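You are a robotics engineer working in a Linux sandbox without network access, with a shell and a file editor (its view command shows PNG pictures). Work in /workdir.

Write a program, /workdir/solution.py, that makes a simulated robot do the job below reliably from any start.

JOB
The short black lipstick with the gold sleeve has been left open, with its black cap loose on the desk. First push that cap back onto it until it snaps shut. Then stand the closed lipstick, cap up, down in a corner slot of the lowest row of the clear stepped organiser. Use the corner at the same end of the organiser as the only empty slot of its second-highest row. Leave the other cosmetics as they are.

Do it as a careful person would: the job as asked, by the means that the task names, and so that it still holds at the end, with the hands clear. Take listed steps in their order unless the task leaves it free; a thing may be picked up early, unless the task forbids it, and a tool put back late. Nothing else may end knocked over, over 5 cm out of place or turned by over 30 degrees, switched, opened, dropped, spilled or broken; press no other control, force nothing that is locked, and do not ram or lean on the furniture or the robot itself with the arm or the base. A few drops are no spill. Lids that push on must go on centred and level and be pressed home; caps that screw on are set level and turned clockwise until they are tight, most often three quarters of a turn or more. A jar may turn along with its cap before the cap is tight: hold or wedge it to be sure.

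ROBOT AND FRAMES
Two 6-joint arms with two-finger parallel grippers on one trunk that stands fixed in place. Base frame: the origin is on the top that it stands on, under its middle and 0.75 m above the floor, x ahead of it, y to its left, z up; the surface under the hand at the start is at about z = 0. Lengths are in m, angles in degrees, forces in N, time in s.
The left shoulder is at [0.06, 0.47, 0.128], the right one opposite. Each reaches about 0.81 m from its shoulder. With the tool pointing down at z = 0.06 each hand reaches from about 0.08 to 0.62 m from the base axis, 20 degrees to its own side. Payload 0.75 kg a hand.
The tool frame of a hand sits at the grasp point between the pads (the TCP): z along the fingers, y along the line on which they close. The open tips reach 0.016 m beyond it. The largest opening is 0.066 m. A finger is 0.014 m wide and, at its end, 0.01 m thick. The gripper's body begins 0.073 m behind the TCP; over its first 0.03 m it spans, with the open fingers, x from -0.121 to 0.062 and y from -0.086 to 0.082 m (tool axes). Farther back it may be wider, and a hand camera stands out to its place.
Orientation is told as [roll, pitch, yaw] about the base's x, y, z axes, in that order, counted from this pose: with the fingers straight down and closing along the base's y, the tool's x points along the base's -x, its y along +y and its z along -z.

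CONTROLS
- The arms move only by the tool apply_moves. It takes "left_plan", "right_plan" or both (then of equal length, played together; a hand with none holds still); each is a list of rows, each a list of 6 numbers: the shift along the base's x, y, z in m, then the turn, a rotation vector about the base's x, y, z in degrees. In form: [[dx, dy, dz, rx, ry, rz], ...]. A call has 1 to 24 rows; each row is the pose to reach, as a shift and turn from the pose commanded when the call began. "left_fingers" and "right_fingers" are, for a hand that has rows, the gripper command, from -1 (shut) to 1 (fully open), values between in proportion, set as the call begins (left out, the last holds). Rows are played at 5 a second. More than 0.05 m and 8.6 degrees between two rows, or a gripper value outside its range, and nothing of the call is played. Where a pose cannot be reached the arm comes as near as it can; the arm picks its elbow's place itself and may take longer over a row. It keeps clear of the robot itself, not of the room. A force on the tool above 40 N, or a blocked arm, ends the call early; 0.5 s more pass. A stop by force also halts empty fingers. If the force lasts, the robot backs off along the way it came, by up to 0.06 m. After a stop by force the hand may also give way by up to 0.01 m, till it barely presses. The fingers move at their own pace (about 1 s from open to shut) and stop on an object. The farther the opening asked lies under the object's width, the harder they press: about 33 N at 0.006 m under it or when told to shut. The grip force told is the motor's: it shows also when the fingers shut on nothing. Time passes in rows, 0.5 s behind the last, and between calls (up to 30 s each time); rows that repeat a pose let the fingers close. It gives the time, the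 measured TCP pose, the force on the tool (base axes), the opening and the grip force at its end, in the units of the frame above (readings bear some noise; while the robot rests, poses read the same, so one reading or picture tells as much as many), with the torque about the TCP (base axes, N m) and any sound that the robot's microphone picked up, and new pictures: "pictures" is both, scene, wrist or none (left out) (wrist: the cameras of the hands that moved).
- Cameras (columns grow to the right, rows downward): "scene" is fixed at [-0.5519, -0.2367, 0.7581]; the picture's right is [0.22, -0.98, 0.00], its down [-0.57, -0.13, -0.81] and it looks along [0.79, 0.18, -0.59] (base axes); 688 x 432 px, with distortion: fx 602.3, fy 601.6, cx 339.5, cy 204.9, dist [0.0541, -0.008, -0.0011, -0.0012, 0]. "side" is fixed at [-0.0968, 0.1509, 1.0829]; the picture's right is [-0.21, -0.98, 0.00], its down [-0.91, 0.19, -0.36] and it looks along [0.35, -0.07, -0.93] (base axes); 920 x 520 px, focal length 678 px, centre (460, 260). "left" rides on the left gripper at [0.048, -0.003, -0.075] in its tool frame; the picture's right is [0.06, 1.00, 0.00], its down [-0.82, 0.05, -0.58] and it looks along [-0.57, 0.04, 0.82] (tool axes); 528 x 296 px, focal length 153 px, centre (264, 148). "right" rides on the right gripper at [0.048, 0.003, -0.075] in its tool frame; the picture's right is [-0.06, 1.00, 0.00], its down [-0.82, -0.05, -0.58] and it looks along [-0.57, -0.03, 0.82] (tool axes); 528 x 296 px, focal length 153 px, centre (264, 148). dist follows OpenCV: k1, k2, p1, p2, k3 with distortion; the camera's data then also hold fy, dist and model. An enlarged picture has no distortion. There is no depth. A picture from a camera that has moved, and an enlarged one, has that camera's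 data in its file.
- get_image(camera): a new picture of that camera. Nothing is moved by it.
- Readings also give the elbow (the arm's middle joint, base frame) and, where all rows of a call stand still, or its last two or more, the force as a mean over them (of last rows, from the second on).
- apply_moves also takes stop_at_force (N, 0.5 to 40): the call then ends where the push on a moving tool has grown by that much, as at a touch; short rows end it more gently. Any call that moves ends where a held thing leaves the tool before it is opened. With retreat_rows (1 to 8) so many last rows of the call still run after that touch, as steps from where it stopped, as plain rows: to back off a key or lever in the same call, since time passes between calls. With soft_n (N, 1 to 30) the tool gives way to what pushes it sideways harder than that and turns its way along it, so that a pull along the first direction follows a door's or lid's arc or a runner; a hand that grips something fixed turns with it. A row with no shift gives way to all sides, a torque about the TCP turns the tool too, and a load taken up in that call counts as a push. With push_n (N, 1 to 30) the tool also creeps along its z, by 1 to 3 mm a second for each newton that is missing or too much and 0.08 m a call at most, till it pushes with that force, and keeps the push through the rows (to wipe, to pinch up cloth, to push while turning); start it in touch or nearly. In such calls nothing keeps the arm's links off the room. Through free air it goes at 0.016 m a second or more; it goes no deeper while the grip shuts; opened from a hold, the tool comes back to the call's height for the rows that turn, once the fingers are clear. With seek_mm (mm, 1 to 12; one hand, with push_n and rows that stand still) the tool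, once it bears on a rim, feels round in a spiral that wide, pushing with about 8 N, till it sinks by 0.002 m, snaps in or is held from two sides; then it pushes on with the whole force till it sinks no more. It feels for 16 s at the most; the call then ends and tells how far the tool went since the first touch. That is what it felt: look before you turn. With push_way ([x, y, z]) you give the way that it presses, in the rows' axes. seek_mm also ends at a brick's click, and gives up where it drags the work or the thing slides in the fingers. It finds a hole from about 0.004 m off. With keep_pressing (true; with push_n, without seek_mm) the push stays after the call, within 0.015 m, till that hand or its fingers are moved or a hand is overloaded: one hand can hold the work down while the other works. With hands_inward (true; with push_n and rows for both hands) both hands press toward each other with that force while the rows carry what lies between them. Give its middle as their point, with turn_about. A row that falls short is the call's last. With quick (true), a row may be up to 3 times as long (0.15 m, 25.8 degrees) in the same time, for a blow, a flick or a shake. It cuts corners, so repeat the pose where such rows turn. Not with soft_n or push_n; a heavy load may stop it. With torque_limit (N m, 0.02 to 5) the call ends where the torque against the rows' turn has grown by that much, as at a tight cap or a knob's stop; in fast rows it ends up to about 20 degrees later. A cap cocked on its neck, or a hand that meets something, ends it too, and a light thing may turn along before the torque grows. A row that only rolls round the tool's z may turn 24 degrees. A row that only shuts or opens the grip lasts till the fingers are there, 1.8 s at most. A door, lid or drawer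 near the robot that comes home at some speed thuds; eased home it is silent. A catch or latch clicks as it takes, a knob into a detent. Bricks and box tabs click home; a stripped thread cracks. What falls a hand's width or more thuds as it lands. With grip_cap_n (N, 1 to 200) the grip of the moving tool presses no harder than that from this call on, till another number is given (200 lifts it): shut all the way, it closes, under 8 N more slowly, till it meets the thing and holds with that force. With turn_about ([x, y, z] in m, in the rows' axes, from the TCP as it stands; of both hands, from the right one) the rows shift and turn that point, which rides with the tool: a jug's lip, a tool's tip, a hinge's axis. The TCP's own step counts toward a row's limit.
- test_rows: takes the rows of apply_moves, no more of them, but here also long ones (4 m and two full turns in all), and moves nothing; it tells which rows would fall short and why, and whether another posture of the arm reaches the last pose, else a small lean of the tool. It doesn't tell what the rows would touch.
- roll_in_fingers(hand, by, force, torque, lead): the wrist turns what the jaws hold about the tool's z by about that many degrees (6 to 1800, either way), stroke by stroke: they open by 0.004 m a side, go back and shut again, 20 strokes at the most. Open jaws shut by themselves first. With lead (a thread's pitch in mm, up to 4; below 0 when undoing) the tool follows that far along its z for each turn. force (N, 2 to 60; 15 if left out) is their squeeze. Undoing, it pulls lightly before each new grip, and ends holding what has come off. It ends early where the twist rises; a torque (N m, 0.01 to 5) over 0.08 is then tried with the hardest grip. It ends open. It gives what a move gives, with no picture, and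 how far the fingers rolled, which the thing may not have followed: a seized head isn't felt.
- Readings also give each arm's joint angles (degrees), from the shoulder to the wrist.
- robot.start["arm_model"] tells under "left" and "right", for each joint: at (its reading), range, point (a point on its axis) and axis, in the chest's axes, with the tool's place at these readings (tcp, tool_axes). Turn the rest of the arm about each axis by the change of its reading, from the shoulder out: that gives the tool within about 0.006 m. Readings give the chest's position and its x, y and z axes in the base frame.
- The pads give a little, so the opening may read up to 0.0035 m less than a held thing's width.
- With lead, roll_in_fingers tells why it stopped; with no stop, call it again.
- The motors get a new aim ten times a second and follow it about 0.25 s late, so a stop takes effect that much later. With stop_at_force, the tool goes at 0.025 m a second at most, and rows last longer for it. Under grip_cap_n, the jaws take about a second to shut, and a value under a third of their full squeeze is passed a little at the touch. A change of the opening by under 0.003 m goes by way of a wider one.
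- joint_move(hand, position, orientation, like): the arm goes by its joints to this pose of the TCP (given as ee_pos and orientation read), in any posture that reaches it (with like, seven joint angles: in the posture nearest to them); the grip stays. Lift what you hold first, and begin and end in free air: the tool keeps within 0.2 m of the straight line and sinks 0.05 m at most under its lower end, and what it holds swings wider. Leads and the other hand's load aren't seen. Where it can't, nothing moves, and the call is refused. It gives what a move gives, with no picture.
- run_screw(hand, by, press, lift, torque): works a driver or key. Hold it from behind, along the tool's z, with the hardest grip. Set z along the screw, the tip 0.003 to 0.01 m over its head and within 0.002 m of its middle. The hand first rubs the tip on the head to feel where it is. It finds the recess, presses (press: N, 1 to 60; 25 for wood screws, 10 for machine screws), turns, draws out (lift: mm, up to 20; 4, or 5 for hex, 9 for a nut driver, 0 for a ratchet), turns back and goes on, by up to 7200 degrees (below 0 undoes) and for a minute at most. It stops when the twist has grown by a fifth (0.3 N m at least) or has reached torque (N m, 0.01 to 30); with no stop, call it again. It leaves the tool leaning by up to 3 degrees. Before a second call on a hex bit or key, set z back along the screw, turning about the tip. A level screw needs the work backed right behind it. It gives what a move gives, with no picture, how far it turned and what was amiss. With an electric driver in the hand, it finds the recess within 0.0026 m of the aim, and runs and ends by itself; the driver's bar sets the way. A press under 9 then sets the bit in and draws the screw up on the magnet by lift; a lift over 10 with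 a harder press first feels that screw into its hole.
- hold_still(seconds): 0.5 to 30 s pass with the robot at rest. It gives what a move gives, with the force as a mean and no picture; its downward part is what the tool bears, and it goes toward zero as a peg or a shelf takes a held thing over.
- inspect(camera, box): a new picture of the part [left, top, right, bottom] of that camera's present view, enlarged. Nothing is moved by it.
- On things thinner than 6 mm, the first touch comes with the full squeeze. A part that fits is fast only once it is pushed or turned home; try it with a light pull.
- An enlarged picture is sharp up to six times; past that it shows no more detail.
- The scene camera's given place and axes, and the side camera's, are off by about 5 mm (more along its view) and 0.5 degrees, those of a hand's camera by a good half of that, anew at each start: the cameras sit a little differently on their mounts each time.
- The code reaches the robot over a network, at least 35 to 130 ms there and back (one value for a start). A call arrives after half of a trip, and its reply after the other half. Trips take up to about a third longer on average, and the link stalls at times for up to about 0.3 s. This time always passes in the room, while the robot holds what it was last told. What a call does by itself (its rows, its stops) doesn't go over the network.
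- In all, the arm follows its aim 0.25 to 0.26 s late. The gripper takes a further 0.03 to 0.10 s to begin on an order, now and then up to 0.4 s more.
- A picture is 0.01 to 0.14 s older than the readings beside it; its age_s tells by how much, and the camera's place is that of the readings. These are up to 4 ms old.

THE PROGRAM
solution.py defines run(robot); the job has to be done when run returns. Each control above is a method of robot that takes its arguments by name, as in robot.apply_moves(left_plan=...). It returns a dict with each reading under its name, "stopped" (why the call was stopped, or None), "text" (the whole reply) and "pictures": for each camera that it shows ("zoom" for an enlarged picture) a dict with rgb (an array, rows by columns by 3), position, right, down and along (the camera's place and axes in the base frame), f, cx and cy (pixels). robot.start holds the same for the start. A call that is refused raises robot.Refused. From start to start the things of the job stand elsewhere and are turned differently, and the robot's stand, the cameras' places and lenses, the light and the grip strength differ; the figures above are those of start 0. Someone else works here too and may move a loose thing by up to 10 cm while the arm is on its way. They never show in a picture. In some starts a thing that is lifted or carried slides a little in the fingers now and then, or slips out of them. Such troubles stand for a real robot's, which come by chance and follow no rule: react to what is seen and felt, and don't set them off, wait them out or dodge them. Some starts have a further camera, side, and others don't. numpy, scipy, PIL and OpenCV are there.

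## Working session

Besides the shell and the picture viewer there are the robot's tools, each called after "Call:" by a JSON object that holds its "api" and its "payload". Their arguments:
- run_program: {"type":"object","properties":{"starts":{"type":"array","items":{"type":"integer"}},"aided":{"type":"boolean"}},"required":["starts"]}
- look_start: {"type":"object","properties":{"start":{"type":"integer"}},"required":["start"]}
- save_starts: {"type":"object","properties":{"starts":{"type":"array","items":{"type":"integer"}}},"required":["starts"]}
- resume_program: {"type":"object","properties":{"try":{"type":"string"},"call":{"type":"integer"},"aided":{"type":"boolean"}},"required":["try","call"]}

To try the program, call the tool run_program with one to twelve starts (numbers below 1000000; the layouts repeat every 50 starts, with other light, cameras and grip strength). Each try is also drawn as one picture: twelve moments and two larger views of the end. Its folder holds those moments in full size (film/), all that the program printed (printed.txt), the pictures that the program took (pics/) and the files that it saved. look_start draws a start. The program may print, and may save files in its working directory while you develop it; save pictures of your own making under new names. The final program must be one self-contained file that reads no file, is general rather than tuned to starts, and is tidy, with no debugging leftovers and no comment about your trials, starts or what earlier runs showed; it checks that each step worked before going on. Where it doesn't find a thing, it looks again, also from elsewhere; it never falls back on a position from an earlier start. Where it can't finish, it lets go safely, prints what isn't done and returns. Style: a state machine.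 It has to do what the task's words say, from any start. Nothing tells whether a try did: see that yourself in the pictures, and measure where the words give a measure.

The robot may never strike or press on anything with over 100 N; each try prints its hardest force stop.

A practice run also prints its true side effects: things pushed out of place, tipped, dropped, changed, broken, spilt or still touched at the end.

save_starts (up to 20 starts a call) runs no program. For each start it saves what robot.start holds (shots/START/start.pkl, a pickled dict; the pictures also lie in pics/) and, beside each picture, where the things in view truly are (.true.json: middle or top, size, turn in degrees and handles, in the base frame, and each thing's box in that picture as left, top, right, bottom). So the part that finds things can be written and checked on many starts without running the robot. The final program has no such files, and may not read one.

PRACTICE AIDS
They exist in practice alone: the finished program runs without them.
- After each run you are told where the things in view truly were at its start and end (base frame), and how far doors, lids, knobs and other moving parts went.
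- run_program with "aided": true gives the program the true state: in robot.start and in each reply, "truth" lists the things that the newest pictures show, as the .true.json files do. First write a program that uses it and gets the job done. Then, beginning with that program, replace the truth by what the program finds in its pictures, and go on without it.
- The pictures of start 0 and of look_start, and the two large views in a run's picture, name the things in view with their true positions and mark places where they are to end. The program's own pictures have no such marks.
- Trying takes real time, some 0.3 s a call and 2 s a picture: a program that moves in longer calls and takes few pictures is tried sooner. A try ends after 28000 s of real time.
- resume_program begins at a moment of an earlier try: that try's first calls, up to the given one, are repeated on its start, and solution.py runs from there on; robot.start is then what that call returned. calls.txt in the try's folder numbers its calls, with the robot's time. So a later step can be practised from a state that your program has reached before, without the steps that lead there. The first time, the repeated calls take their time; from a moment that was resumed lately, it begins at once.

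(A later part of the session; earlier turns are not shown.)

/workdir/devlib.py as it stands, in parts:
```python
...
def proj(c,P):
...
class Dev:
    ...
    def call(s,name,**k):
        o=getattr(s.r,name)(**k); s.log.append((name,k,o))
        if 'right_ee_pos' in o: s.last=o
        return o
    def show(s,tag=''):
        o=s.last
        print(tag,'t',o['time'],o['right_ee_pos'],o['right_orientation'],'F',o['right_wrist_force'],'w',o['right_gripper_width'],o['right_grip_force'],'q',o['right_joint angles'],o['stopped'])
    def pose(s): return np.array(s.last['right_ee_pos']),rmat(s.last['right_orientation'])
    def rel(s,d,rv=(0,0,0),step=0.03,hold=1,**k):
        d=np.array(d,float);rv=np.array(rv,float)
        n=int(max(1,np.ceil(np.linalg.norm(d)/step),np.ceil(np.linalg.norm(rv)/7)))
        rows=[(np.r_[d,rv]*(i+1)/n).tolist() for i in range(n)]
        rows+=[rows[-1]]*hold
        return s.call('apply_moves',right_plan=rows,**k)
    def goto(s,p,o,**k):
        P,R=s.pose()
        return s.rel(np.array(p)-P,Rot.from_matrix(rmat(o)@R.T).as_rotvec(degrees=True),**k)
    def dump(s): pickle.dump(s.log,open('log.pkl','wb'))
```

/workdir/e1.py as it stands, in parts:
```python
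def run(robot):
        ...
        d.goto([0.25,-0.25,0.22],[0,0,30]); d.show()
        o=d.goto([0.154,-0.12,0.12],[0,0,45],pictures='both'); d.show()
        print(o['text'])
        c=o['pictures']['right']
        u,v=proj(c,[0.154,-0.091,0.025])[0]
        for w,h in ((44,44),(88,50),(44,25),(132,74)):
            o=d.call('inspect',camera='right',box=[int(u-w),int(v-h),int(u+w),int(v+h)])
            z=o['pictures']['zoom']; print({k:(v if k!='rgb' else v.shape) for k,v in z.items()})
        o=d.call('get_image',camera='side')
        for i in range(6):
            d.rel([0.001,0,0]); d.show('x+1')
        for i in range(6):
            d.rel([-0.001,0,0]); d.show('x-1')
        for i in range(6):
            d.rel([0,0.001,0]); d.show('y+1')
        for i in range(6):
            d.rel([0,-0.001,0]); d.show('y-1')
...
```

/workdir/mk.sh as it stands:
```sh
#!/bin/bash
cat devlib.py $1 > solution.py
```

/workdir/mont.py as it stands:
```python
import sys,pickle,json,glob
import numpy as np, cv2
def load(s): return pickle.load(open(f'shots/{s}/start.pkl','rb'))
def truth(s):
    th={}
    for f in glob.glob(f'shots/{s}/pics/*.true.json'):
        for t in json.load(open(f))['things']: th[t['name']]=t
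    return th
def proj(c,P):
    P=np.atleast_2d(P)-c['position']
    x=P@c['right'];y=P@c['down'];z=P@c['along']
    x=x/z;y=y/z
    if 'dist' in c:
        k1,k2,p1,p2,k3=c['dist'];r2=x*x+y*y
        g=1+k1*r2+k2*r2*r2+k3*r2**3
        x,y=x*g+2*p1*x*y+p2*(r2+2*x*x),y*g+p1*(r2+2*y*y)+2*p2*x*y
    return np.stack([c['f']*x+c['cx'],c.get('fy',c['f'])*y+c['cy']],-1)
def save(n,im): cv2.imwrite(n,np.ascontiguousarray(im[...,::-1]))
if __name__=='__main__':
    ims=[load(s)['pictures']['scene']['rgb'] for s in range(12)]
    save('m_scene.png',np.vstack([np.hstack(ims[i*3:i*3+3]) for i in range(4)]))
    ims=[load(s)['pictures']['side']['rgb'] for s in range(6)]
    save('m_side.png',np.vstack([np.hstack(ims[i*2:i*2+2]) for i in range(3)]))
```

```bash
cd /workdir; ls runs/004_start0 runs/004_start0/pics; head -c 6500 runs/004_start0/printed.txt | cut -c1-420
```

```text
runs/004_start0:
calls.txt
film
film.png
log.pkl
pics
printed.txt
solution.py

runs/004_start0/pics:
000_left.json
000_left.png
000_right.json
000_right.png
000_scene.json
000_scene.png
000_side.json
000_side.png
001_zoom.json
001_zoom.png
002_zoom.json
002_zoom.png
003_zoom.json
003_zoom.png
004_zoom.json
004_zoom.png
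006_right.json
006_right.png
006_scene.json
006_scene.png
007_zoom.json
007_zoom.png
008_zoom.json
008_zoom.png
009_zoom.json
009_zoom.png
010_zoom.json
010_zoom.png
011_side.json
011_side.png
056_right.json
056_right.png
056_scene.json
056_scene.png
057_zoom.json
057_zoom.png
058_side.json
058_side.png
{'position': array([-0.5519, -0.2367,  0.7581]), 'right': array([ 0.2197, -0.9756,  0.    ]), 'down': array([-0.5735, -0.1291, -0.809 ]), 'along': array([ 0.7892,  0.1777, -0.5878]), 'f': 2903.7, 'cx': 377.4, 'cy': -285.0, 'age_s': 0.021, 'rgb': (433, 688, 3)}
{'position': array([-0.5519, -0.2367,  0.7581]), 'right': array([ 0.2197, -0.9756,  0.    ]), 'down': array([-0.5735, -0.1291, -0.809 ]), 'along': array([ 0.7892,  0.1777, -0.5878]), 'f': 1739.0, 'cx': 217.2, 'cy': 193.0, 'age_s': 0.037, 'rgb': (433, 688, 3)}
{'position': array([-0.0968,  0.1509,  1.0829]), 'right': array([-0.2058, -0.9786,  0.    ]), 'down': array([-0.9133,  0.192 , -0.359 ]), 'along': array([ 0.3514, -0.0739, -0.9333]), 'f': 3917.6, 'cx': -138.0, 'cy': -173.3, 'age_s': 0.045, 'rgb': (520, 920, 3)}
{'position': array([-0.0968,  0.1509,  1.0829]), 'right': array([-0.2058, -0.9786,  0.    ]), 'down': array([-0.9133,  0.192 , -0.359 ]), 'along': array([ 0.3514, -0.0739, -0.9333]), 'f': 2350.6, 'cx': 135.9, 'cy': 516.5, 'age_s': 0.025, 'rgb': (520, 920, 3)}
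3.47 times; it has an f, cx and cy of its own
dict_keys(['stopped', 'text', '3.47 times; it has an f, cx and cy of its own', 'truth', 'pictures'])
 t 3.2 [0.248, -0.2542, 0.2214] [-0.1, -0.1, 29.9] F [-5.3, -8.3, -4.7] w 0.066 0.1 q [49.0, -13.8, 0.0, 106.1, -0.1, 87.6, 19.1] None
 t 5.5 [0.1549, -0.1207, 0.1195] [-0.3, 0.1, 45.0] F [-2.1, -12.2, -0.7] w 0.066 0.2 q [74.9, 4.2, 0.0, 106.0, -0.2, 70.1, 30.0] None
time: 5.5
left_ee_pos: [0.3958, 0.4702, 0.2167]
left_orientation: [0.2, 0.7, -0.2]
left_wrist_force: [0.3, 0.6, 0.4]
left_moment: [-0.06, -0.15, -0.01]
left_gripper_width: 0.0658
left_grip_force: 0.1
left_joint angles: [0.1, -4.0, 0.0, 96.8, -0.2, 87.9, -0.2]
left_elbow: [0.0966, 0.4678, 0.4314]
right_ee_pos: [0.1549, -0.1207, 0.1195]
right_orientation: [-0.3, 0.1, 45.0]
right_wrist_force: [-2.1, -12.2, -0.7]
right_moment: [-0.44, 0.05, 0.06]
right_gripper_width: 0.066
right_grip_force: 0.2
right_joint angles: [74.9, 4.2, 0.0, 106.0, -0.2, 70.1, 30.0]
right_elbow: [0.0826, -0.391, 0.4219]
right joints allow a turn about the tool's z of: [140.0, -200.0]
chest position: [0.0, -0.0001, 0.1281]
chest axes: [[1.0, 0.0, 0.0], [0.0, 1.0, 0.0], [0.0, 0.0, 1.0]]
{'position': array([ 0.1192, -0.1526,  0.1948]), 'right': array([-0.6635,  0.7482, -0.0054]), 'down': array([0.6105, 0.5454, 0.5743]), 'along': array([ 0.4327,  0.3778, -0.8185]), 'f': 515.4, 'cx': 196.7, 'cy': 272.5, 'age_s': 0.05, 'rgb': (296, 528, 3)}
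{'position': array([ 0.1192, -0.1525,  0.1948]), 'right': array([-0.6635,  0.7482, -0.0053]), 'down': array([0.6105, 0.5453, 0.5744]), 'along': array([ 0.4327,  0.3779, -0.8185]), 'f': 453.5, 'cx': 204.8, 'cy': 257.5, 'age_s': 0.046, 'rgb': (296, 528, 3)}
{'position': array([ 0.1192, -0.1525,  0.1948]), 'right': array([-0.6635,  0.7482, -0.0052]), 'down': array([0.6105, 0.5453, 0.5745]), 'along': array([ 0.4327,  0.378 , -0.8184]), 'f': 907.1, 'cx': 145.6, 'cy': 367.0, 'age_s': 0.033, 'rgb': (296, 528, 3)}
{'position': array([ 0.1192, -0.1525,  0.1949]), 'right': array([-0.6635,  0.7482, -0.0052]), 'down': array([0.6104, 0.5452, 0.5746]), 'along': array([ 0.4328,  0.3781, -0.8184]), 'f': 306.4, 'cx': 224.0, 'cy': 222.0, 'age_s': 0.05, 'rgb': (296, 528, 3)}
x+1 t 7.3 [0.1551, -0.12, 0.1195] [-0.3, 0.0, 45.0] F [-3.7, -8.9, -0.2] w 0.066 0.0 q [74.9, 4.3, 0.0, 105.9, -0.2, 70.0, 30.0] None
x+1 t 8.3 [0.1564, -0.1197, 0.1191] [-0.3, 0.1, 45.0] F [-3.7, -10.7, -1.7] w 0.066 0.1 q [74.7, 4.4, 0.0, 105.8, -0.2, 70.0, 29.8] None
x+1 t 9.3 [0.1574, -0.1191, 0.1193] [-0.2, -0.1, 45.0] F [-3.1, -11.1, -1.6] w 0.066 0.2 q [74.6, 4.5, 0.0, 105.6, -0.2, 70.0, 29.6] None
x+1 t 10.4 [0.1582, -0.119, 0.1195] [-0.2, -0.1, 45.0] F [-3.9, -10.0, -0.6] w 0.066 0.0 q [74.5, 4.5, 0.0, 105.6, -0.2, 70.0, 29.5] None
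x+1 t 11.4 [0.1592, -0.1191, 0.1194] [-0.2, -0.1, 45.0] F [-4.6, -8.6, -0.5] w 0.066 0.0 q [74.3, 4.5, 0.0, 105.5, -0.2, 70.0, 29.3] None
x+1 t 12.5 [0.1607, -0.1192, 0.1194] [-0.2, -0.1, 45.0] F [-3.5, -10.5, -0.8] w 0.066 0.2 q [74.1, 4.6, 0.0, 105.5, -0.2, 70.0, 29.1] None
x-1 t 13.5 [0.1608, -0.1189, 0.1195] [-0.2, -0.1, 45.0] F [-2.5, -8.2, -2.5] w 0.066 0.0 q [74.1, 4.6, 0.0, 105.4, -0.2, 69.9, 29.1] None
x-1 t 14.6 [0.1605, -0.1187, 0.1196] [-0.2, -0.1, 45.0] F [0.9, -2.8, 1.2] w 0.066 0.1 q [74.1, 4.6, 0.0, 105.4, -0.2, 69.9, 29.2] None
x-1 t 15.6 [0.16, -0.1182, 0.1197] [-0.2, -0.1, 45.0] F [0.7, -2.9, 1.9] w 0.066 0.1 q [74.2, 4.6, 0.0, 105.4, -0.2, 69.9, 29.3] None
x-1 t 16.7 [0.1588, -0.118, 0.1197] [-0.2, -0.1, 45.0] F [1.1, -1.4, 2.0] w 0.066 0.1 q [74.4, 4.7, 0.0, 105.4, -0.2, 69.9, 29.4] None
x-1 t 17.8 [0.1581, -0.1182, 0.1194] [-0.2, -0.1, 45.0] F [1.7, 2.3, 2.8] w 0.066 0.2 q [74.5, 4.7, 0.0, 105.4, -0.2, 69.9, 29.5] None
x-1 t 18.8 [0.157, -0.1176, 0.1193] [-0.2, -0.1, 45.0] F [0.7, 1.9, 1.7] w 0.066 0.0 q [74.7, 4.7, 0.0, 105.5, -0.2, 69.9, 29.7] None
y+1 t 19.9 [0.1568, -0.1175, 0.1193] [-0.2, -0.1, 45.0] F [-1.2, -4.8, 0.4] w 0.066 0.1 q [74.7, 4.7, 0.0, 105.5, -0.2, 69.9, 29.8] None
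y+1 t 20.9 [0.1556, -0.1168, 0.1196] [-0.1, -0.2, 45.0] F [-2.1, -10.2, -2.0] w 0.066 0.1 q [75.0, 4.7, 0.0, 105.4, -0.2, 69.9, 30.0] None
y+1 t 21.9 [0.1556, -0.1166, 0.1195] [-0.1, -0.2, 45.0] F [-2.9, -11.4, -1.3] w 0.066 0.0 q [75.0, 4.7, 0.0, 105.3, -0.2, 69.9, 30.0] None
y+1 t 23.0 [0.1561, -0.1147, 0.1199] [0.0, -0.3, 45.0] F [-2.9, -11.4, -3.4] w 0.066 0.2 q [75.0, 5.0, 0.0, 104.9, -0.2, 69.9, 30.0] None
y+1 t 24.0 [0.1561, -0.1145, 0.1195] [-0.1, -0.2, 45.0] F [-3.3, -12.7, -3.4] w 0.066 0.1 q [75.0, 5.1, 0.0, 104.9, -0.2, 69.9, 30.0] None
y+1 t 25.1 [0.156, -0.1134, 0.1187] [-0.1, -0.2, 45.0] F [-2.5, -12.4, -3.2] w 0.066 0.1 q [75.0, 5.3, 0.0, 104.7, -0.2, 69.9, 30.1] None
y-1 t 26.1 [0.156, -0.1132, 0.1188] [-0.1, -0.2, 45.0] F [-1.6, -7.0, -1.6] w 0.066 0.0 q [75.1, 5.4, 0.0, 104.6, -0.2, 69.9, 30.1] None
y-1 t 27.2 [0.156, -0.1131, 0.1189] [-0.1, -0.2, 45.0] F [-1.7, -4.4, -0.9] w 0.066 0.0 q [75.1, 5.4, 0.0, 104.6, -0.2, 69.9, 30.1] None
y-1 t 28.2 [0.1561, -0.1131, 0.1188] [-0.1, -0.2, 45.0] F [-0.7, 0.0, 0.2] w 0.066 0.2 q [75.1, 5.4, 0.0, 104.6, -0.2, 69.9, 30.1] None
y-1 t 29.3 [0.1556, -0.1147, 0.1169] [-0.3, 0.1, 45.0] F [2.0, 6.4, 3.5] w 0.066 0.0 q [75.0, 5.4, 0.0, 105.0, -0.2, 69.9, 30.1] None
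y-1 t 30.3 [0.1555, -0.1151, 0.1166] [-0.3, 0.1, 45.0] F [1.1, 8.8, 3.8] w 0.066 0.1 q [75.0, 5.4, 0.0, 105.0, -0.2, 69.9, 30.1] None
y-1 t 31.4 [0.1558, -0.1166, 0.1151] [-0.4, 0.3, 45.0] F [1.5, 10.7, 2.6] w 0.066 0.0 q [74.9, 5.4, 0.0, 105.4,
```

```bash
cd /workdir; cat > tile.py <<'E'
import sys,cv2,numpy as np
def tile(ims,cols,scale=1):
    h=max(i.shape[0] for i in ims); w=max(i.shape[1] for i in ims)
    rows=-(-len(ims)//cols); o=np.zeros((rows*h,cols*w,3),np.uint8)
    for k,i in enumerate(ims): o[k//cols*h:k//cols*h+i.shape[0],k%cols*w:k%cols*w+i.shape[1]]=i
    if scale!=1: o=cv2.resize(o,None,fx=scale,fy=scale,interpolation=cv2.INTER_AREA if scale<1 else cv2.INTER_CUBIC)
    return o
if __name__=='__main__':
    cols=int(sys.argv[1]); sc=float(sys.argv[2])
    cv2.imwrite('/workdir/t.png',tile([cv2.imread(f) for f in sys.argv[3:]],cols,sc))
E
P=runs/004_start0/pics; python3 tile.py 2 1 $P/001_zoom.png $P/003_zoom.png $P/002_zoom.png $P/004_zoom.png; cp t.png t1.png;  python3 tile.py 3 1 $P/006_right.png $P/007_zoom.png $P/009_zoom.png $P/010_zoom.png $P/056_right.png $P/057_zoom.png
```

```text
(no output)
```

View /workdir/t1.png

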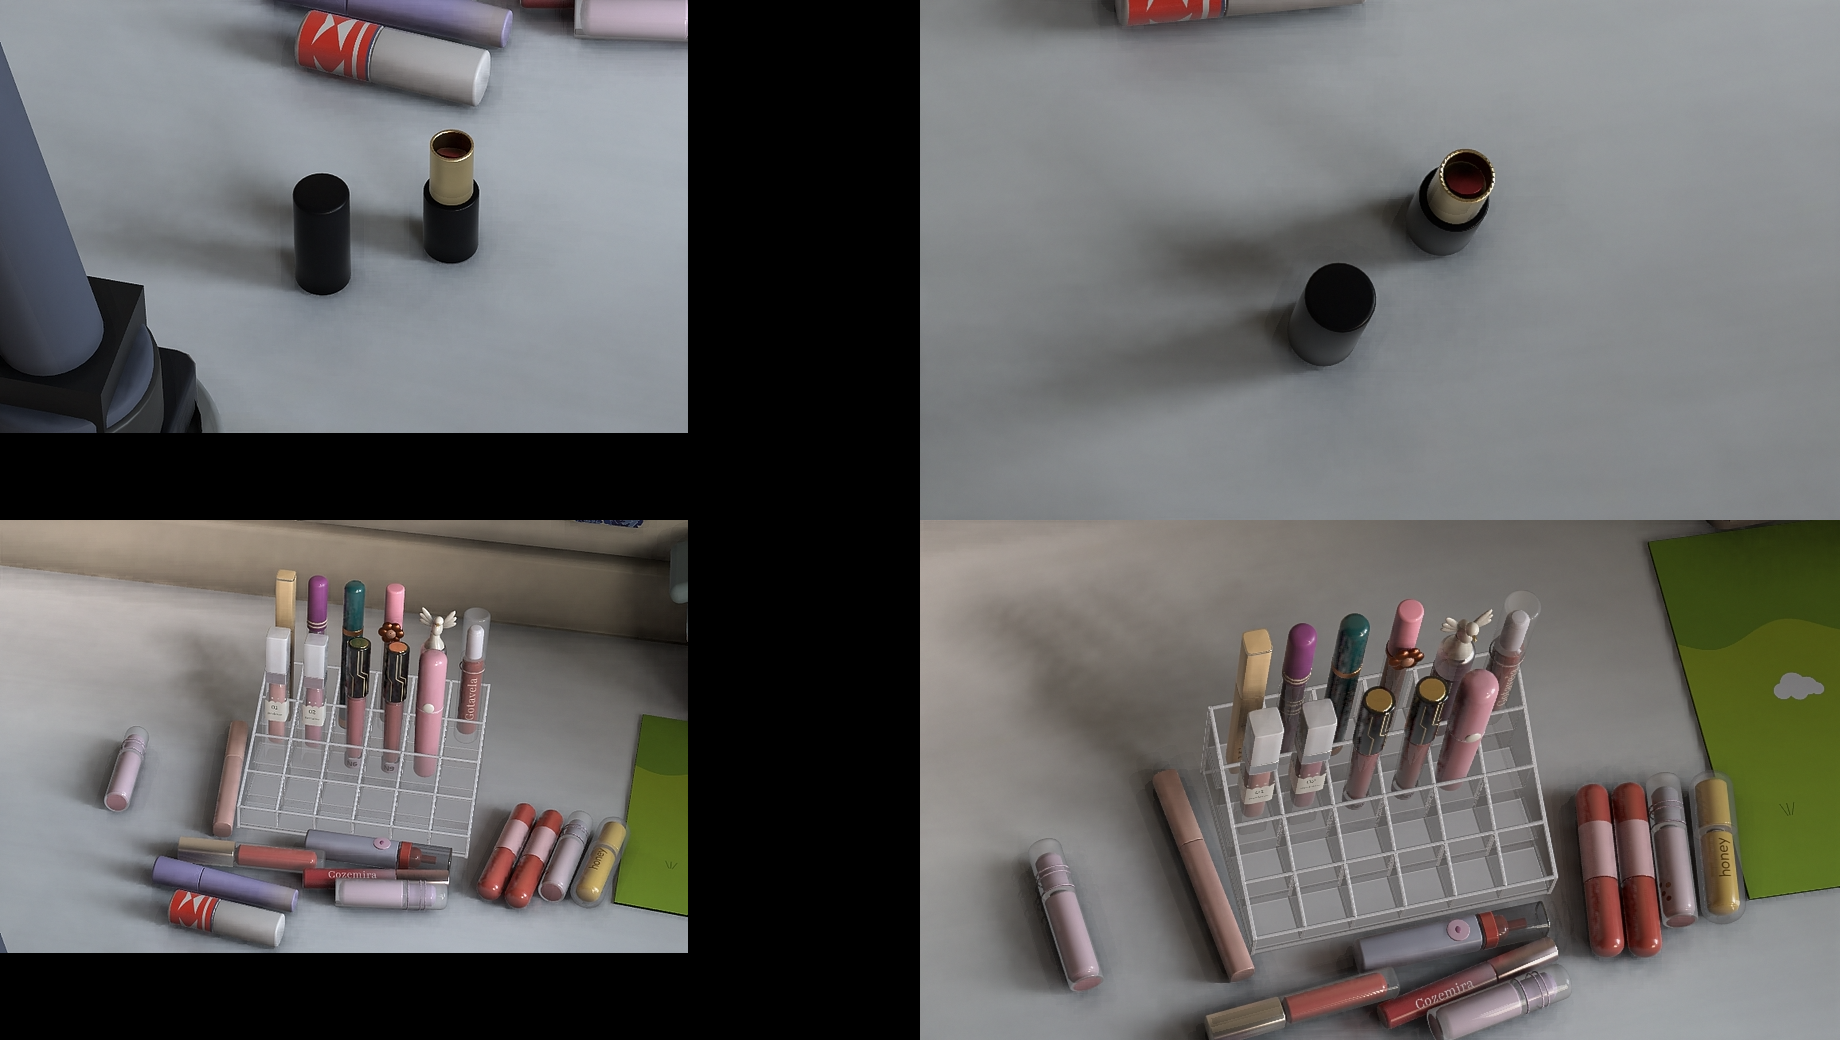

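View /workdir/t.png

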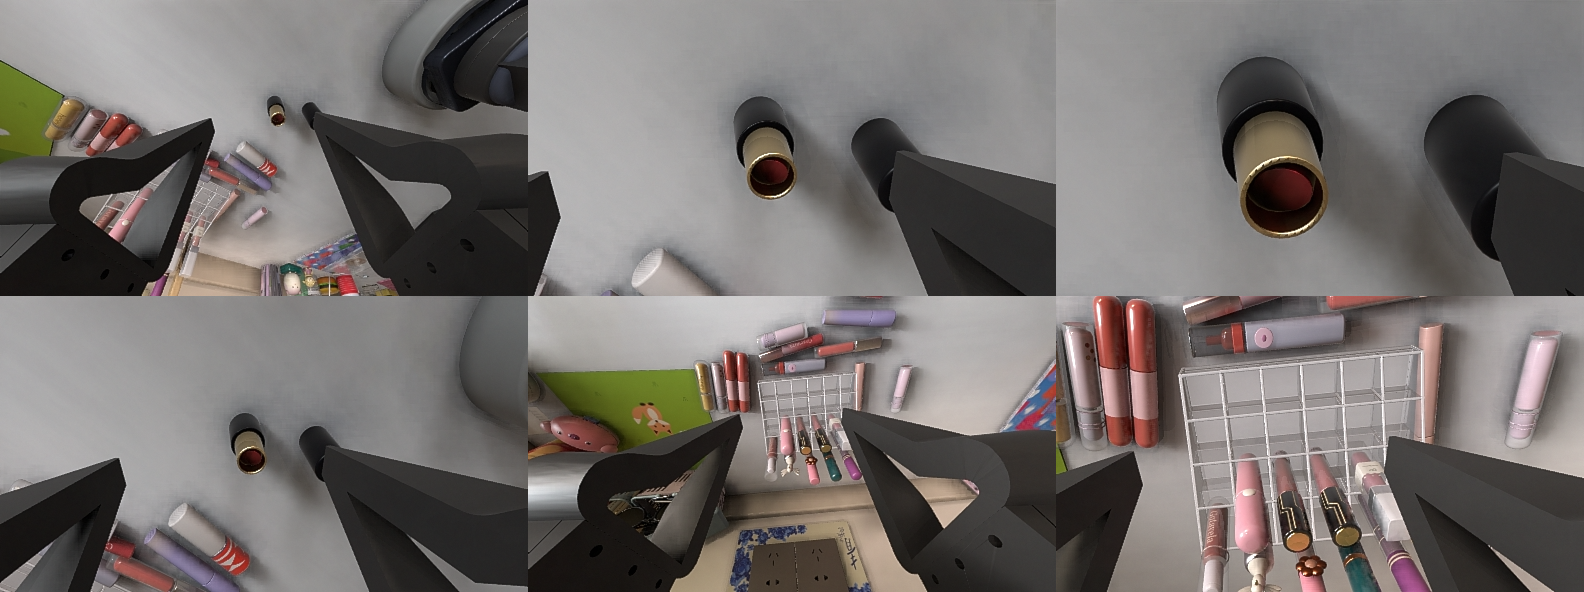

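```bash
cd /workdir; python3 - <<'E'
import cv2
from tile import tile
a=cv2.imread('runs/004_start0/pics/009_zoom.png')[40:260,130:310]
b=cv2.imread('runs/004_start0/pics/001_zoom.png')[110:330,280:500]
cv2.imwrite('t.png',tile([cv2.resize(x,None,fx=4,fy=4,interpolation=cv2.INTER_CUBIC) for x in (a,b)],2))
E
```

```text
(no output)
```

View /workdir/t.png

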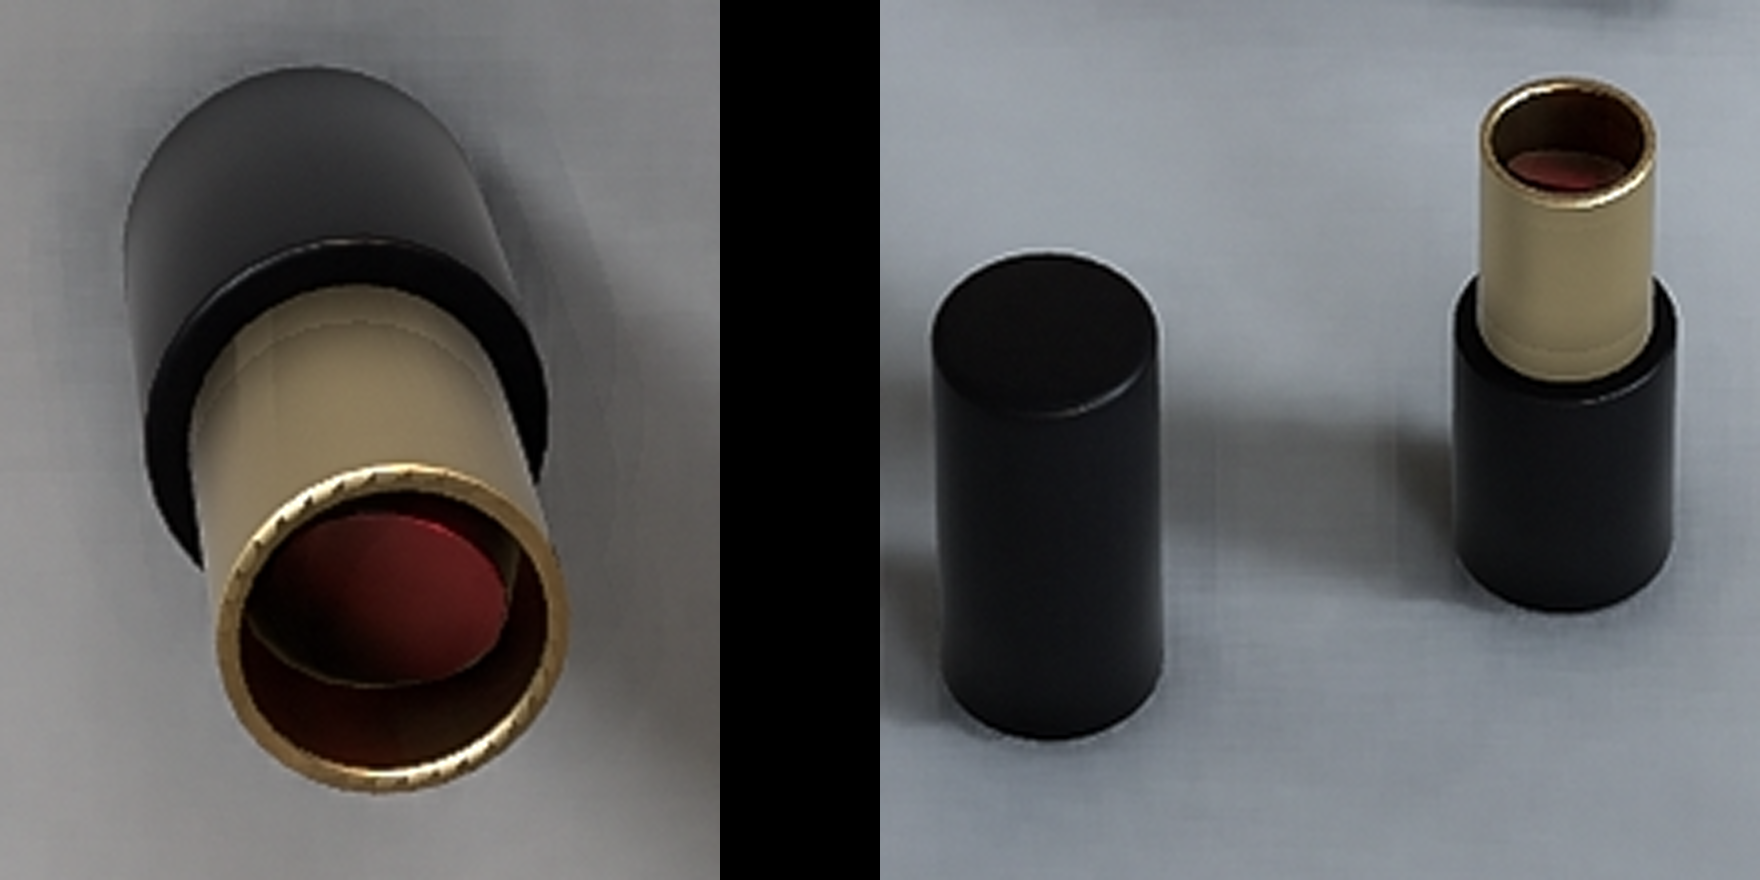

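```bash
cd /workdir; cat > v0.py <<'E'
import numpy as np, cv2
from scipy.spatial.transform import Rotation as Rot
from scipy.ndimage import gaussian_filter1d
UP=np.array([0.,0.,1.])
def unit(v): return v/np.linalg.norm(v,axis=-1,keepdims=True)
class View:
    def __init__(s,pic):
        s.rgb=np.asarray(pic['rgb'],np.float32)
        s.eye=np.array(pic['position'],float)
        u,_,vt=np.linalg.svd(np.array([pic['right'],pic['down'],pic['along']],float)); s.axes=u@vt
        s.f=np.array([pic['f'],pic.get('fy') or pic['f']],float); s.c=np.array([pic['cx'],pic['cy']])-0.5
        s.dist=pic.get('dist')
        s.grey=s.rgb.mean(2)
        s.ch={'grey':s.grey,'gold':s.rgb[...,0]-s.rgb[...,2]}
    def project(s,P):
        q=(np.asarray(P)-s.eye)@s.axes.T
        xy=q[...,:2]/np.maximum(q[...,2:],1e-3)
        return xy*s.f+s.c
    def ray(s,uv):
        xy=(np.asarray(uv,float)-s.c)/s.f
        return unit(np.concatenate([xy,np.ones(xy.shape[:-1]+(1,))],-1)@s.axes)
    def on_plane(s,uv,z):
        r=s.ray(uv); return s.eye+r*((z-s.eye[2])/r[...,2:])
def frame(foot,axis,eye):
    e=eye-foot; ep=e-(e@axis)*axis; d=np.linalg.norm(ep); u=ep/d
    return np.array([u,np.cross(axis,u),axis]),d
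def hidden(P,eye,foot,axis,r,h0,h1):
    a=P-foot; d=eye-P
    ah,dh=a@axis,d@axis
    ap,dp=a-np.outer(ah,axis),d-np.outer(dh,axis)
    A=(dp*dp).sum(1)+1e-15;B=(ap*dp).sum(1);C=(ap*ap).sum(1)-r*r
    disc=B*B-A*C; s=np.sqrt(np.maximum(disc,0))
    t0,t1=(-B-s)/A,(-B+s)/A
    dh=np.where(np.abs(dh)<1e-9,1e-9,dh)
    u0,u1=np.minimum((h0-ah)/dh,(h1-ah)/dh),np.maximum((h0-ah)/dh,(h1-ah)/dh)
    return (disc>0)&(np.maximum(np.maximum(t0,u0),0.004)<np.minimum(np.minimum(t1,u1),1))
# feature: kind, radius key, height key(s), channel, polarity (outward), weight
def features(kind,D):
    if kind=='cap':
        return [('near','rcb','z0','grey',1,1),('far','rct','hc','grey',1,1),('near','rcn','hcn','grey',1,.5),('side','rc',('z0','hc'),'grey',1,.5)]
    return [('near','rbb','z0','grey',1,1),('side','rb',('z0','hb'),'grey',1,.5),('far','rbt','hb','grey',1,1),('near','rbn','hbn','grey',1,.5),
            ('near','rs','hs0','grey',-1,1),('side','rs',('hb','hs'),'gold',-1,.5),('all','ri','hs','grey',1,1),('far','ro','hs','gold',-1,.5)]
D0=dict(z0=0.0003,rcb=.0095,rct=.0095,rcn=.009,hc=.039,hcn=.039,rc=.0095,rbb=.0095,rb=.0095,rbt=.0095,rbn=.0093,hb=.028,hbn=.028,rs=.0076,hs0=.028,ri=.0066,ro=.0076,hs=.05)
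def samples(kind,D,foot,axis,eye):
    F,d=frame(foot,axis,eye); out=[]
    for k,(typ,rk,hk,ch,pol,w) in enumerate(features(kind,D)):
        r=D[rk]; p0=np.arccos(min(r/d,1))
        if typ=='side':
            t=np.tile(np.linspace(.12,.88,12),2); ph=np.repeat([p0,-p0],12)
        else:
            ph={'near':np.linspace(-p0,p0,24)*.92,'far':np.linspace(p0,2*np.pi-p0,32),'all':np.linspace(0,2*np.pi,48,endpoint=False)}[typ]; t=ph*0
        out+= [(k,a,b) for a,b in zip(ph,t)]
    return np.array(out),F
def points(kind,D,S,foot,F):
    ft=features(kind,D); k=S[:,0].astype(int)
    r=np.array([D[f[1]] for f in ft])[k]
    h0=np.array([D[f[2][0]] if f[0]=='side' else D[f[2]] for f in ft])[k]
    h1=np.array([D[f[2][1]] if f[0]=='side' else D[f[2]] for f in ft])[k]
    L=np.stack([r*np.cos(S[:,1]),r*np.sin(S[:,1]),h0+(h1-h0)*S[:,2]],1)
    return foot+L@F
def edges(v,kind,D,foot,axis,reach,hide=None):
    S,F=samples(kind,D,foot,axis,v.eye); ft=features(kind,D); k=S[:,0].astype(int)
    P=points(kind,D,S,foot,F)
    rad=np.stack([np.cos(S[:,1]),np.sin(S[:,1]),0*k],1)@F
    side=np.array([f[0]=='side' for f in ft])[k]
    T=np.where(side[:,None],axis,np.cross(axis,rad))
    p=v.project(P); t=unit(v.project(P+1e-4*T)-p); n=np.stack([t[:,1],-t[:,0]],1)
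    n*=np.sign(((v.project(P+1e-4*rad)-p)*n).sum(1))[:,None]
    ok=np.ones(len(P),bool)
    if kind=='lip':
        isb=np.array([f[1].startswith('rb') for f in ft])[k]
        ok&=~(isb&hidden(P,v.eye,foot,axis,D['rs']+.0003,D['hb'],D['hs']))
    if hide: ok&=~hide(P)
    s=np.arange(-reach-3,reach+3.01,.5)
    g=p[:,None,None]+s[None,:,None,None]*n[:,None,None]+np.array([-1.5,0,1.5])[None,None,:,None]*t[:,None,None]
    g=g.reshape(len(P),-1,2).astype(np.float32)
    H,W=v.grey.shape
    ok&=(p>3).all(1)&(p<[W-4,H-4]).all(1)
    pr={c:cv2.remap(im,g[...,0],g[...,1],cv2.INTER_LINEAR,borderMode=cv2.BORDER_REPLICATE).reshape(len(P),-1,3).mean(2) for c,im in v.ch.items()}
    prof=np.where(np.array([f[3]=='grey' for f in ft])[k][:,None],pr['grey'],pr['gold'])*np.array([f[4] for f in ft])[k][:,None]
    d=gaussian_filter1d(prof,1.4,axis=1,order=1)*2
    sc=d*np.exp(-.5*(s/reach)**2); sc[:,np.abs(s)>reach]=-1e9
    i=sc.argmax(1); a=np.arange(len(P))
    y0,y1,y2=d[a,i-1],d[a,i],d[a,i+1]
    ok&=(y1>=y0)&(y1>=y2)&(y1>2.5)
    off=s[i]+.5*np.clip(.5*(y0-y2)/np.minimum(y0-2*y1+y2,-1e-6),-1,1)
    w=np.array([f[5] for f in ft])[k]*np.minimum(y1/12,1)*ok
    return S,F,p+off[:,None]*n,n,w
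def fit(v,kind,foot,axis,D=D0,tilt_sigma=10.,reaches=(10,6,3,2,2),hide=None):
    ax0=axis
    for reach in reaches:
        S,F,q,n,w=edges(v,kind,D,foot,axis,reach,hide)
        def res(x):
            Rm=Rot.from_rotvec(x[3]*F[0]+x[4]*F[1]).as_matrix()
            return np.r_[((v.project(points(kind,D,S,foot+x[:3],F@Rm.T))-q)*n).sum(1),F[:2]@(Rm@axis-ax0)/np.radians(tilt_sigma)]
        x=np.zeros(5)
        for it in range(6):
            r=res(x); J=np.stack([(res(x+e)-r)/1e-6 for e in np.eye(5)*1e-6],1)
            W=np.r_[w/(1+(r[:-2]/(reach*.2))**2),1,1]
            x-=np.linalg.solve(J.T@(J*W[:,None])+np.eye(5),J.T@(W*r))
        foot=foot+x[:3]; axis=Rot.from_rotvec(x[3]*F[0]+x[4]*F[1]).apply(axis)
    r=res(x)[:-2]
    return foot,axis,dict(S=S,q=q,n=n,w=w,r=r,F=F,cov=np.linalg.inv(J.T@(J*W[:,None])+np.eye(5)))
def draw(v,kind,foot,axis,info,D=D0,k=3):
    S,F=samples(kind,D,foot,axis,v.eye); p=v.project(points(kind,D,S,foot,F))
    lo=np.maximum(p.min(0)-12,0).astype(int); hi=(p.max(0)+12).astype(int)
    im=cv2.resize(np.clip(v.rgb[lo[1]:hi[1],lo[0]:hi[0],::-1],0,255).astype(np.uint8),None,fx=k,fy=k,interpolation=cv2.INTER_CUBIC)
    for a in (p-lo+.5)*k: cv2.circle(im,(int(a[0]),int(a[1])),1,(0,255,0),-1)
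    for a in (info['q'][info['w']>0]-lo+.5)*k: cv2.circle(im,(int(a[0]),int(a[1])),1,(0,0,255),-1)
    return im
E
cat > a1.py <<'E'
from v0 import *
import pickle
from tile import tile
L=pickle.load(open('runs/004_start0/log.pkl','rb'))
Z=[View(o['pictures']['zoom']) for n,k,o in L if n=='inspect']
ims=[]
for v,kind,uv,z in ((Z[0],'lip',(452,146),.05),(Z[0],'cap',(321,194),.039),(Z[2],'lip',(546,175),.05),(Z[2],'cap',(420,298),.039),(Z[6],'lip',(228,197),.05),(Z[4],'lip',(243,175),.05)):
    f=v.on_plane(np.array(uv),z)-z*UP
    if v.eye[2]<.5:
        f,a,i=fit(v,kind,f,UP,reaches=(14,10,8,6,3,2,2))
    else: f,a,i=fit(v,kind,f,UP,tilt_sigma=.1)
    print(kind,f.round(4),np.degrees(a[:2]).round(2),[round(float(np.median(i['r'][(i['S'][:,0]==k)&(i['w']>0)])),2) for k in range(int(i['S'][:,0].max())+1)],np.sqrt(np.diag(i['cov'])).round(5))
    ims.append(draw(v,kind,f,a,i))
cv2.imwrite('t.png',tile(ims,6))
E
python3 a1.py
```

```text
lip [ 0.1708 -0.1009 -0.0123] [-0.03  0.02] [0.49, -1.05, -0.5, -0.96, -0.11, 0.39, -0.19, -0.51] [0.00237 0.00045 0.00244 0.00159 0.00172]
cap [ 0.1185 -0.0666  0.0187] [0.   0.03] [-0.07, 0.04, 0.9, 0.15] [0.00187 0.00048 0.00201 0.00165 0.00174]
lip [ 0.1526 -0.0921  0.0041] [-0.02  0.03] [0.5, -0.54, -0.41, -1.88, 0.04, 0.09, -0.05, 0.18] [0.00089 0.00088 0.00382 0.00155 0.00162]
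cap [ 0.1244 -0.0475  0.0261] [0.   0.01] [-0.02, 0.0, -1.67, 0.02] [0.00074 0.00068 0.00347 0.0016  0.0017 ]
lip [ 1.606e-01 -9.990e-02  1.000e-04] [-1.02  1.47] [-0.03, 0.01, -0.62, -0.56, 0.07, 0.49, 0.06, 0.09] [0.00011 0.00012 0.00046 0.00197 0.00246]
lip [ 0.1605 -0.0999  0.0004] [-1.06  1.24] [-0.05, -0.15, -0.26, 0.07, 0.11, 0.58, 0.07, -0.05] [0.00018 0.00019 0.0008  0.00293 0.0048 ]
```

View /workdir/t.png

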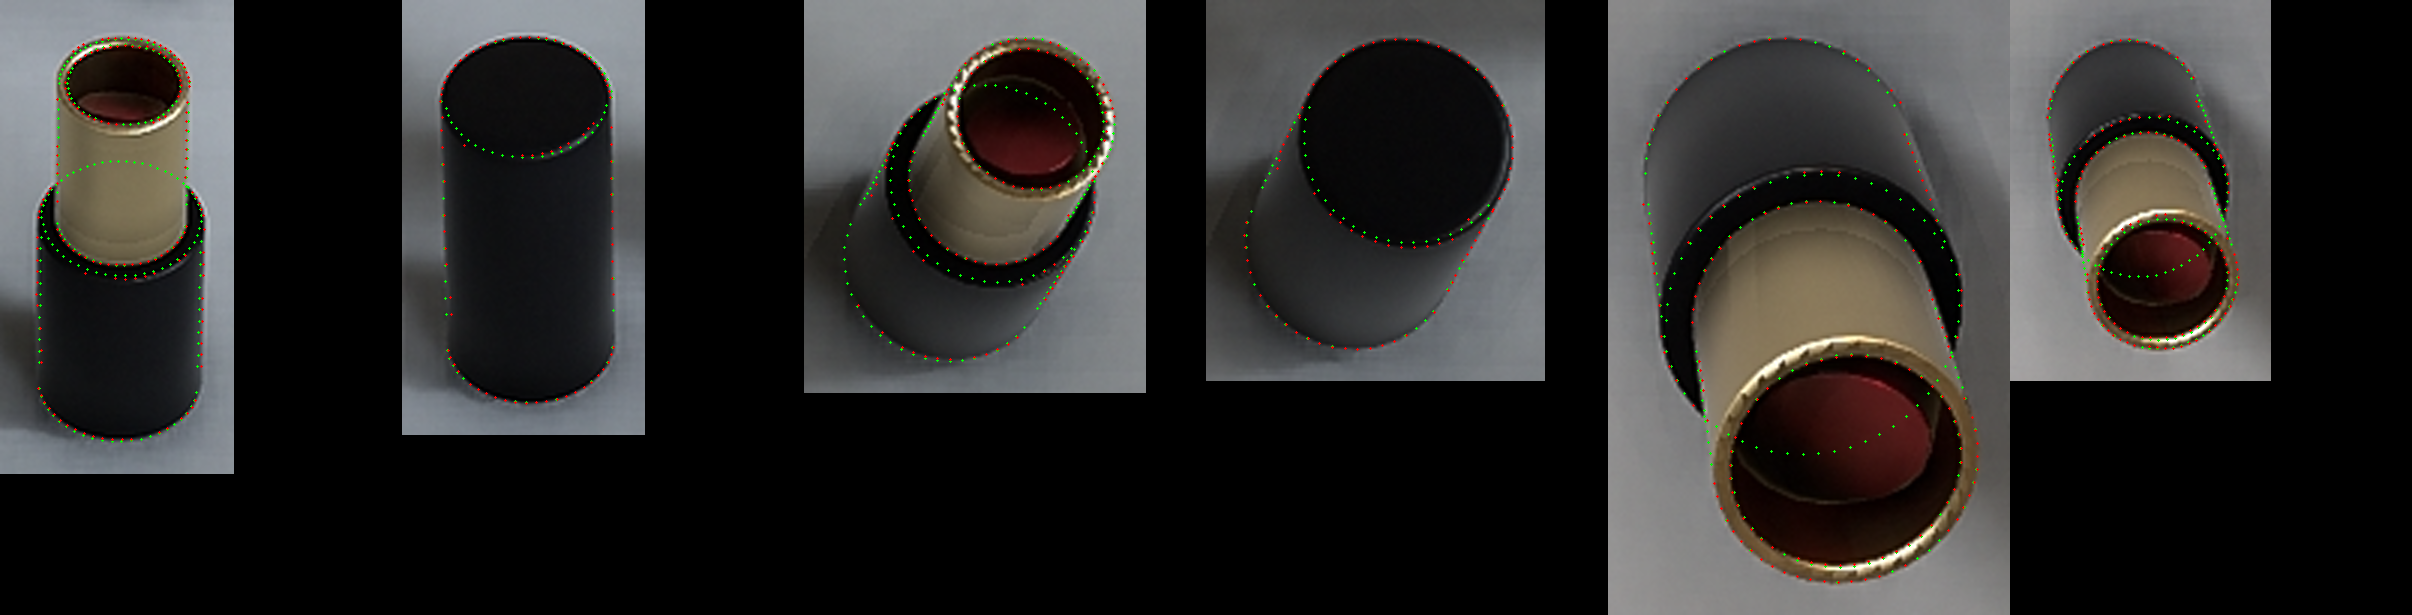

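```bash
cd /workdir; cat > a2.py <<'E'
from v0 import *
from mont import load,truth
import json
out={}
for s in range(40):
    d=load(s); th=truth(s); lp=np.array(th['black lipstick']['centre']); res=[]
    for cam in('side','scene'):
        v=View(d['pictures'][cam]); g=v.rgb.max(2)
        bg=cv2.morphologyEx(g,cv2.MORPH_CLOSE,np.ones((25,25),np.uint8))
        m=(g<.45*bg).astype(np.uint8)
        n,lab,st,ce=cv2.connectedComponentsWithStats(m)
        c=[]
        for i in range(1,n):
            P=v.on_plane(ce[i],.02); a=st[i,4]*(np.linalg.norm(P-v.eye)/v.f[0])**2
            if -.1<P[0]<.22 and -.38<P[1]<.2 and 2e-4<a<1.2e-3 and np.hypot(*P[:2])>.045 and np.hypot(*(P-lp)[:2])>.025: c.append(P[:2].round(3).tolist())
        res.append(c)
    print(s,lp[:2],res)
E
python3 a2.py
```

```text
0 [ 0.154 -0.091] [[[0.131, -0.052]], [[0.135, -0.062]]]
1 [ 0.027 -0.156] [[[0.084, -0.365], [0.125, -0.049], [-0.017, -0.342], [-0.075, -0.247]], [[0.122, -0.04]]]
2 [ 0.172 -0.183] [[[0.119, 0.118], [0.128, -0.044], [0.198, 0.168], [0.187, -0.008]], [[0.138, -0.039]]]
3 [ 0.078 -0.111] [[[0.086, -0.049]], [[0.037, -0.371], [0.078, -0.053]]]
4 [ 0.132 -0.149] [[[0.131, -0.044]], [[0.122, -0.045]]]
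5 [ 0.13  -0.205] [[[0.09, -0.364], [0.132, -0.046]], [[0.12, 0.187], [0.113, -0.046]]]
6 [ 0.073 -0.143] [[[0.134, -0.051], [0.024, -0.373]], [[0.171, 0.171], [0.138, -0.038], [0.016, -0.369]]]
7 [ 0.053 -0.278] [[[0.071, -0.047]], [[0.202, -0.03], [0.086, -0.039]]]
8 [ 0.08  -0.149] [[[0.131, -0.096], [-0.031, 0.115]], [[0.137, -0.096], [0.036, -0.028]]]
9 [ 0.141 -0.153] [[[0.129, -0.052]], [[0.123, -0.056]]]
10 [ 0.113 -0.231] [[[0.05, -0.362], [0.132, -0.097]], [[0.128, -0.101]]]
11 [ 0.029 -0.165] [[[0.127, -0.05]], [[0.129, -0.049]]]
12 [ 0.161 -0.154] [[[0.066, -0.36], [0.123, -0.049]], [[0.104, 0.09], [0.127, -0.041]]]
13 [ 0.103 -0.161] [[[0.124, -0.046]], [[0.133, -0.043]]]
14 [ 0.085 -0.145] [[[0.127, -0.054], [0.027, -0.148], [0.025, -0.071], [-0.049, -0.226]], [[0.128, -0.038]]]
15 [ 0.128 -0.318] [[[0.134, -0.099], [0.024, -0.354]], [[0.127, -0.1]]]
16 [ 0.12  -0.088] [[[0.134, -0.045]], [[0.094, 0.181], [0.119, -0.049]]]
17 [ 0.084 -0.104] [[[0.135, -0.047], [-0.079, -0.244]], [[0.118, 0.193], [0.117, -0.046]]]
18 [ 0.167 -0.187] [[[0.122, -0.042]], [[0.122, -0.048]]]
19 [ 0.162 -0.093] [[[0.135, -0.047]], [[0.143, -0.043]]]
20 [ 0.179 -0.268] [[[0.135, -0.05], [-0.059, -0.031]], [[0.106, 0.192], [0.128, -0.039]]]
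21 [ 0.076 -0.174] [[[0.13, -0.044]], [[0.148, -0.039]]]
22 [ 0.161 -0.33 ] [[[0.134, -0.095]], [[0.125, -0.097]]]
23 [ 0.062 -0.328] [[[0.196, -0.095], [0.079, -0.101]], [[0.212, -0.166], [0.077, -0.118], [0.019, -0.054]]]
24 [ 0.088 -0.313] [[[0.13, -0.104]], [[0.136, -0.101]]]
25 [ 0.063 -0.17 ] [[[0.127, -0.05]], [[0.092, 0.194], [0.137, -0.043]]]
26 [ 0.147 -0.259] [[[0.13, -0.048], [-0.065, 0.005]], [[0.132, -0.048]]]
27 [ 0.096 -0.28 ] [[[-0.058, 0.013], [0.13, -0.103]], [[0.116, -0.105]]]
28 [ 0.041 -0.171] [[[0.125, -0.054], [-0.073, -0.313]], [[0.128, -0.061]]]
29 [ 0.114 -0.13 ] [[[0.128, -0.042]], [[0.122, -0.044]]]
30 [ 0.   -0.21] [[[0.061, -0.359], [0.079, -0.097]], [[0.196, -0.096], [0.08, -0.106]]]
31 [ 0.006 -0.217] [[[-0.044, -0.03], [0.07, -0.102], [0.191, -0.094], [0.181, 0.142]], [[0.202, -0.108], [0.087, -0.107]]]
32 [ 0.034 -0.18 ] [[[0.182, 0.132], [0.129, -0.051]], [[0.132, -0.058]]]
33 [ 0.058 -0.227] [[[0.132, -0.055], [-0.089, -0.052]], [[0.128, -0.045]]]
34 [ 0.133 -0.146] [[[0.128, -0.057], [0.066, -0.367], [0.011, -0.353]], [[0.142, -0.033], [0.029, -0.36]]]
35 [ 0.004 -0.143] [[[0.081, -0.052], [0.051, -0.366]], [[0.215, -0.105], [0.077, -0.052]]]
36 [ 0.169 -0.177] [[[0.126, -0.05], [-0.061, -0.009], [-0.091, -0.278]], [[0.119, -0.042], [0.143, -0.167]]]
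37 [ 0.029 -0.251] [[[0.14, -0.097], [0.026, -0.368]], [[0.132, -0.106], [0.027, -0.04]]]
38 [ 0.016 -0.103] [[[0.078, -0.048], [-0.032, -0.102]], [[0.2, -0.046], [0.085, -0.045]]]
39 [ 0.088 -0.179] [[[0.078, -0.101]], [[0.21, -0.153], [0.08, -0.107], [0.033, -0.042]]]
```

```bash
cd /workdir; cat >> devlib.py <<'E'
def zoom(d,cam,c,P,w=44,h=25):
    u,v=proj(c,P)[0]
    H,W=c['rgb'].shape[:2]
    u=np.clip(u,w,W-w); v=np.clip(v,h,H-h)
    return d.call('inspect',camera=cam,box=[int(u-w),int(v-h),int(u+w),int(v+h)])
def jac(model,q):
    Rm=np.eye(3); t=np.zeros(3); ax=[];pt=[]
    for i in range(7):
        a=np.array(model['axis'][i]); p=np.array(model['point'][i])
        if not a.any(): continue
        ax.append(Rm@a); pt.append(Rm@p+t)
        r=Rot.from_rotvec(a/np.linalg.norm(a)*np.radians(q[i]-model['at'][i])).as_matrix()
        t=t+Rm@(p-r@p); Rm=Rm@r
    tcp=Rm@np.array(model['tcp'])+t
    return np.array([np.r_[np.cross(a,tcp-p),a] for a,p in zip(ax,pt)]).T
E
cat > e2.py <<'E'
def run(robot):
    d=Dev(robot)
    try:
        d.goto([0.2,-0.25,0.22],[0,0,30]); d.show()
        P,R=d.pose()
        for p in ([0.079,-0.048,0.037],[0.016,-0.103,0.065],[0.06,-0.33,0.065],[0.35,-0.18,0.065]):
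            for yaw in range(-90,200,20):
                rv=[0,0,yaw-30]
                o=robot.test_rows(right_plan=[[p[0]-P[0],p[1]-P[1],0]+rv,list(np.array(p)-P)+rv])
                print(p,yaw,o['text'][:150].replace('\n',' | '))
        print(o)
        lip=np.array([0.132,-0.149,0.0]); cap=np.array([0.129,-0.048,0.])
        for obj,z,yaw,back in ((cap,.10,20,0),(cap,.075,20,0),(cap,.075,20,.02),(cap,.08,70,0.0),(lip,.11,70,0),(lip,.085,70,0),(lip,.085,70,.025),(lip,.085,20,0),(lip,.085,20,-.02)):
            b=-back*np.array([np.cos(np.radians(yaw)),np.sin(np.radians(yaw)),0])
            o=d.goto(obj+b+[0,0,z],[0,0,yaw],pictures='wrist'); d.show()
            zoom(d,'right',o['pictures']['right'],obj+[0,0,.027],62,35)
        d.goto([0.16,-0.22,0.10],[0,0,0]); d.show()
        for cam in('scene','side'):
            zoom(d,cam,robot.start['pictures'][cam],[0.18,-0.22,0.18],130,80)
        for g in (1,0.3,0.,-0.4,-1):
            o=d.rel([0,0,0],hold=4,right_fingers=g,pictures='wrist'); d.show()
            zoom(d,'right',o['pictures']['right'],np.array(o['right_ee_pos'])+[0,0,-.005],88,50)
        d.goto([0.14,-0.16,0.11],[0,0,45],right_fingers=0); d.show()
        o=d.call('get_image',camera='right'); c=o['pictures']['right']
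        for j in range(5):
            for sgn,n in ((1,5),(-1,10),(1,5)):
                for i in range(n):
                    J=jac(robot.start['arm_model']['right'],d.last['right_joint angles'])
                    x=J[:,j]*np.radians(.3*sgn)
                    d.rel(x[:3],np.degrees(x[3:]),hold=0)
                zoom(d,'right',c,lip+[0,0,.027],62,35)
    finally:
        d.dump()
E
./mk.sh e2.py
```

```text
(no output)
```

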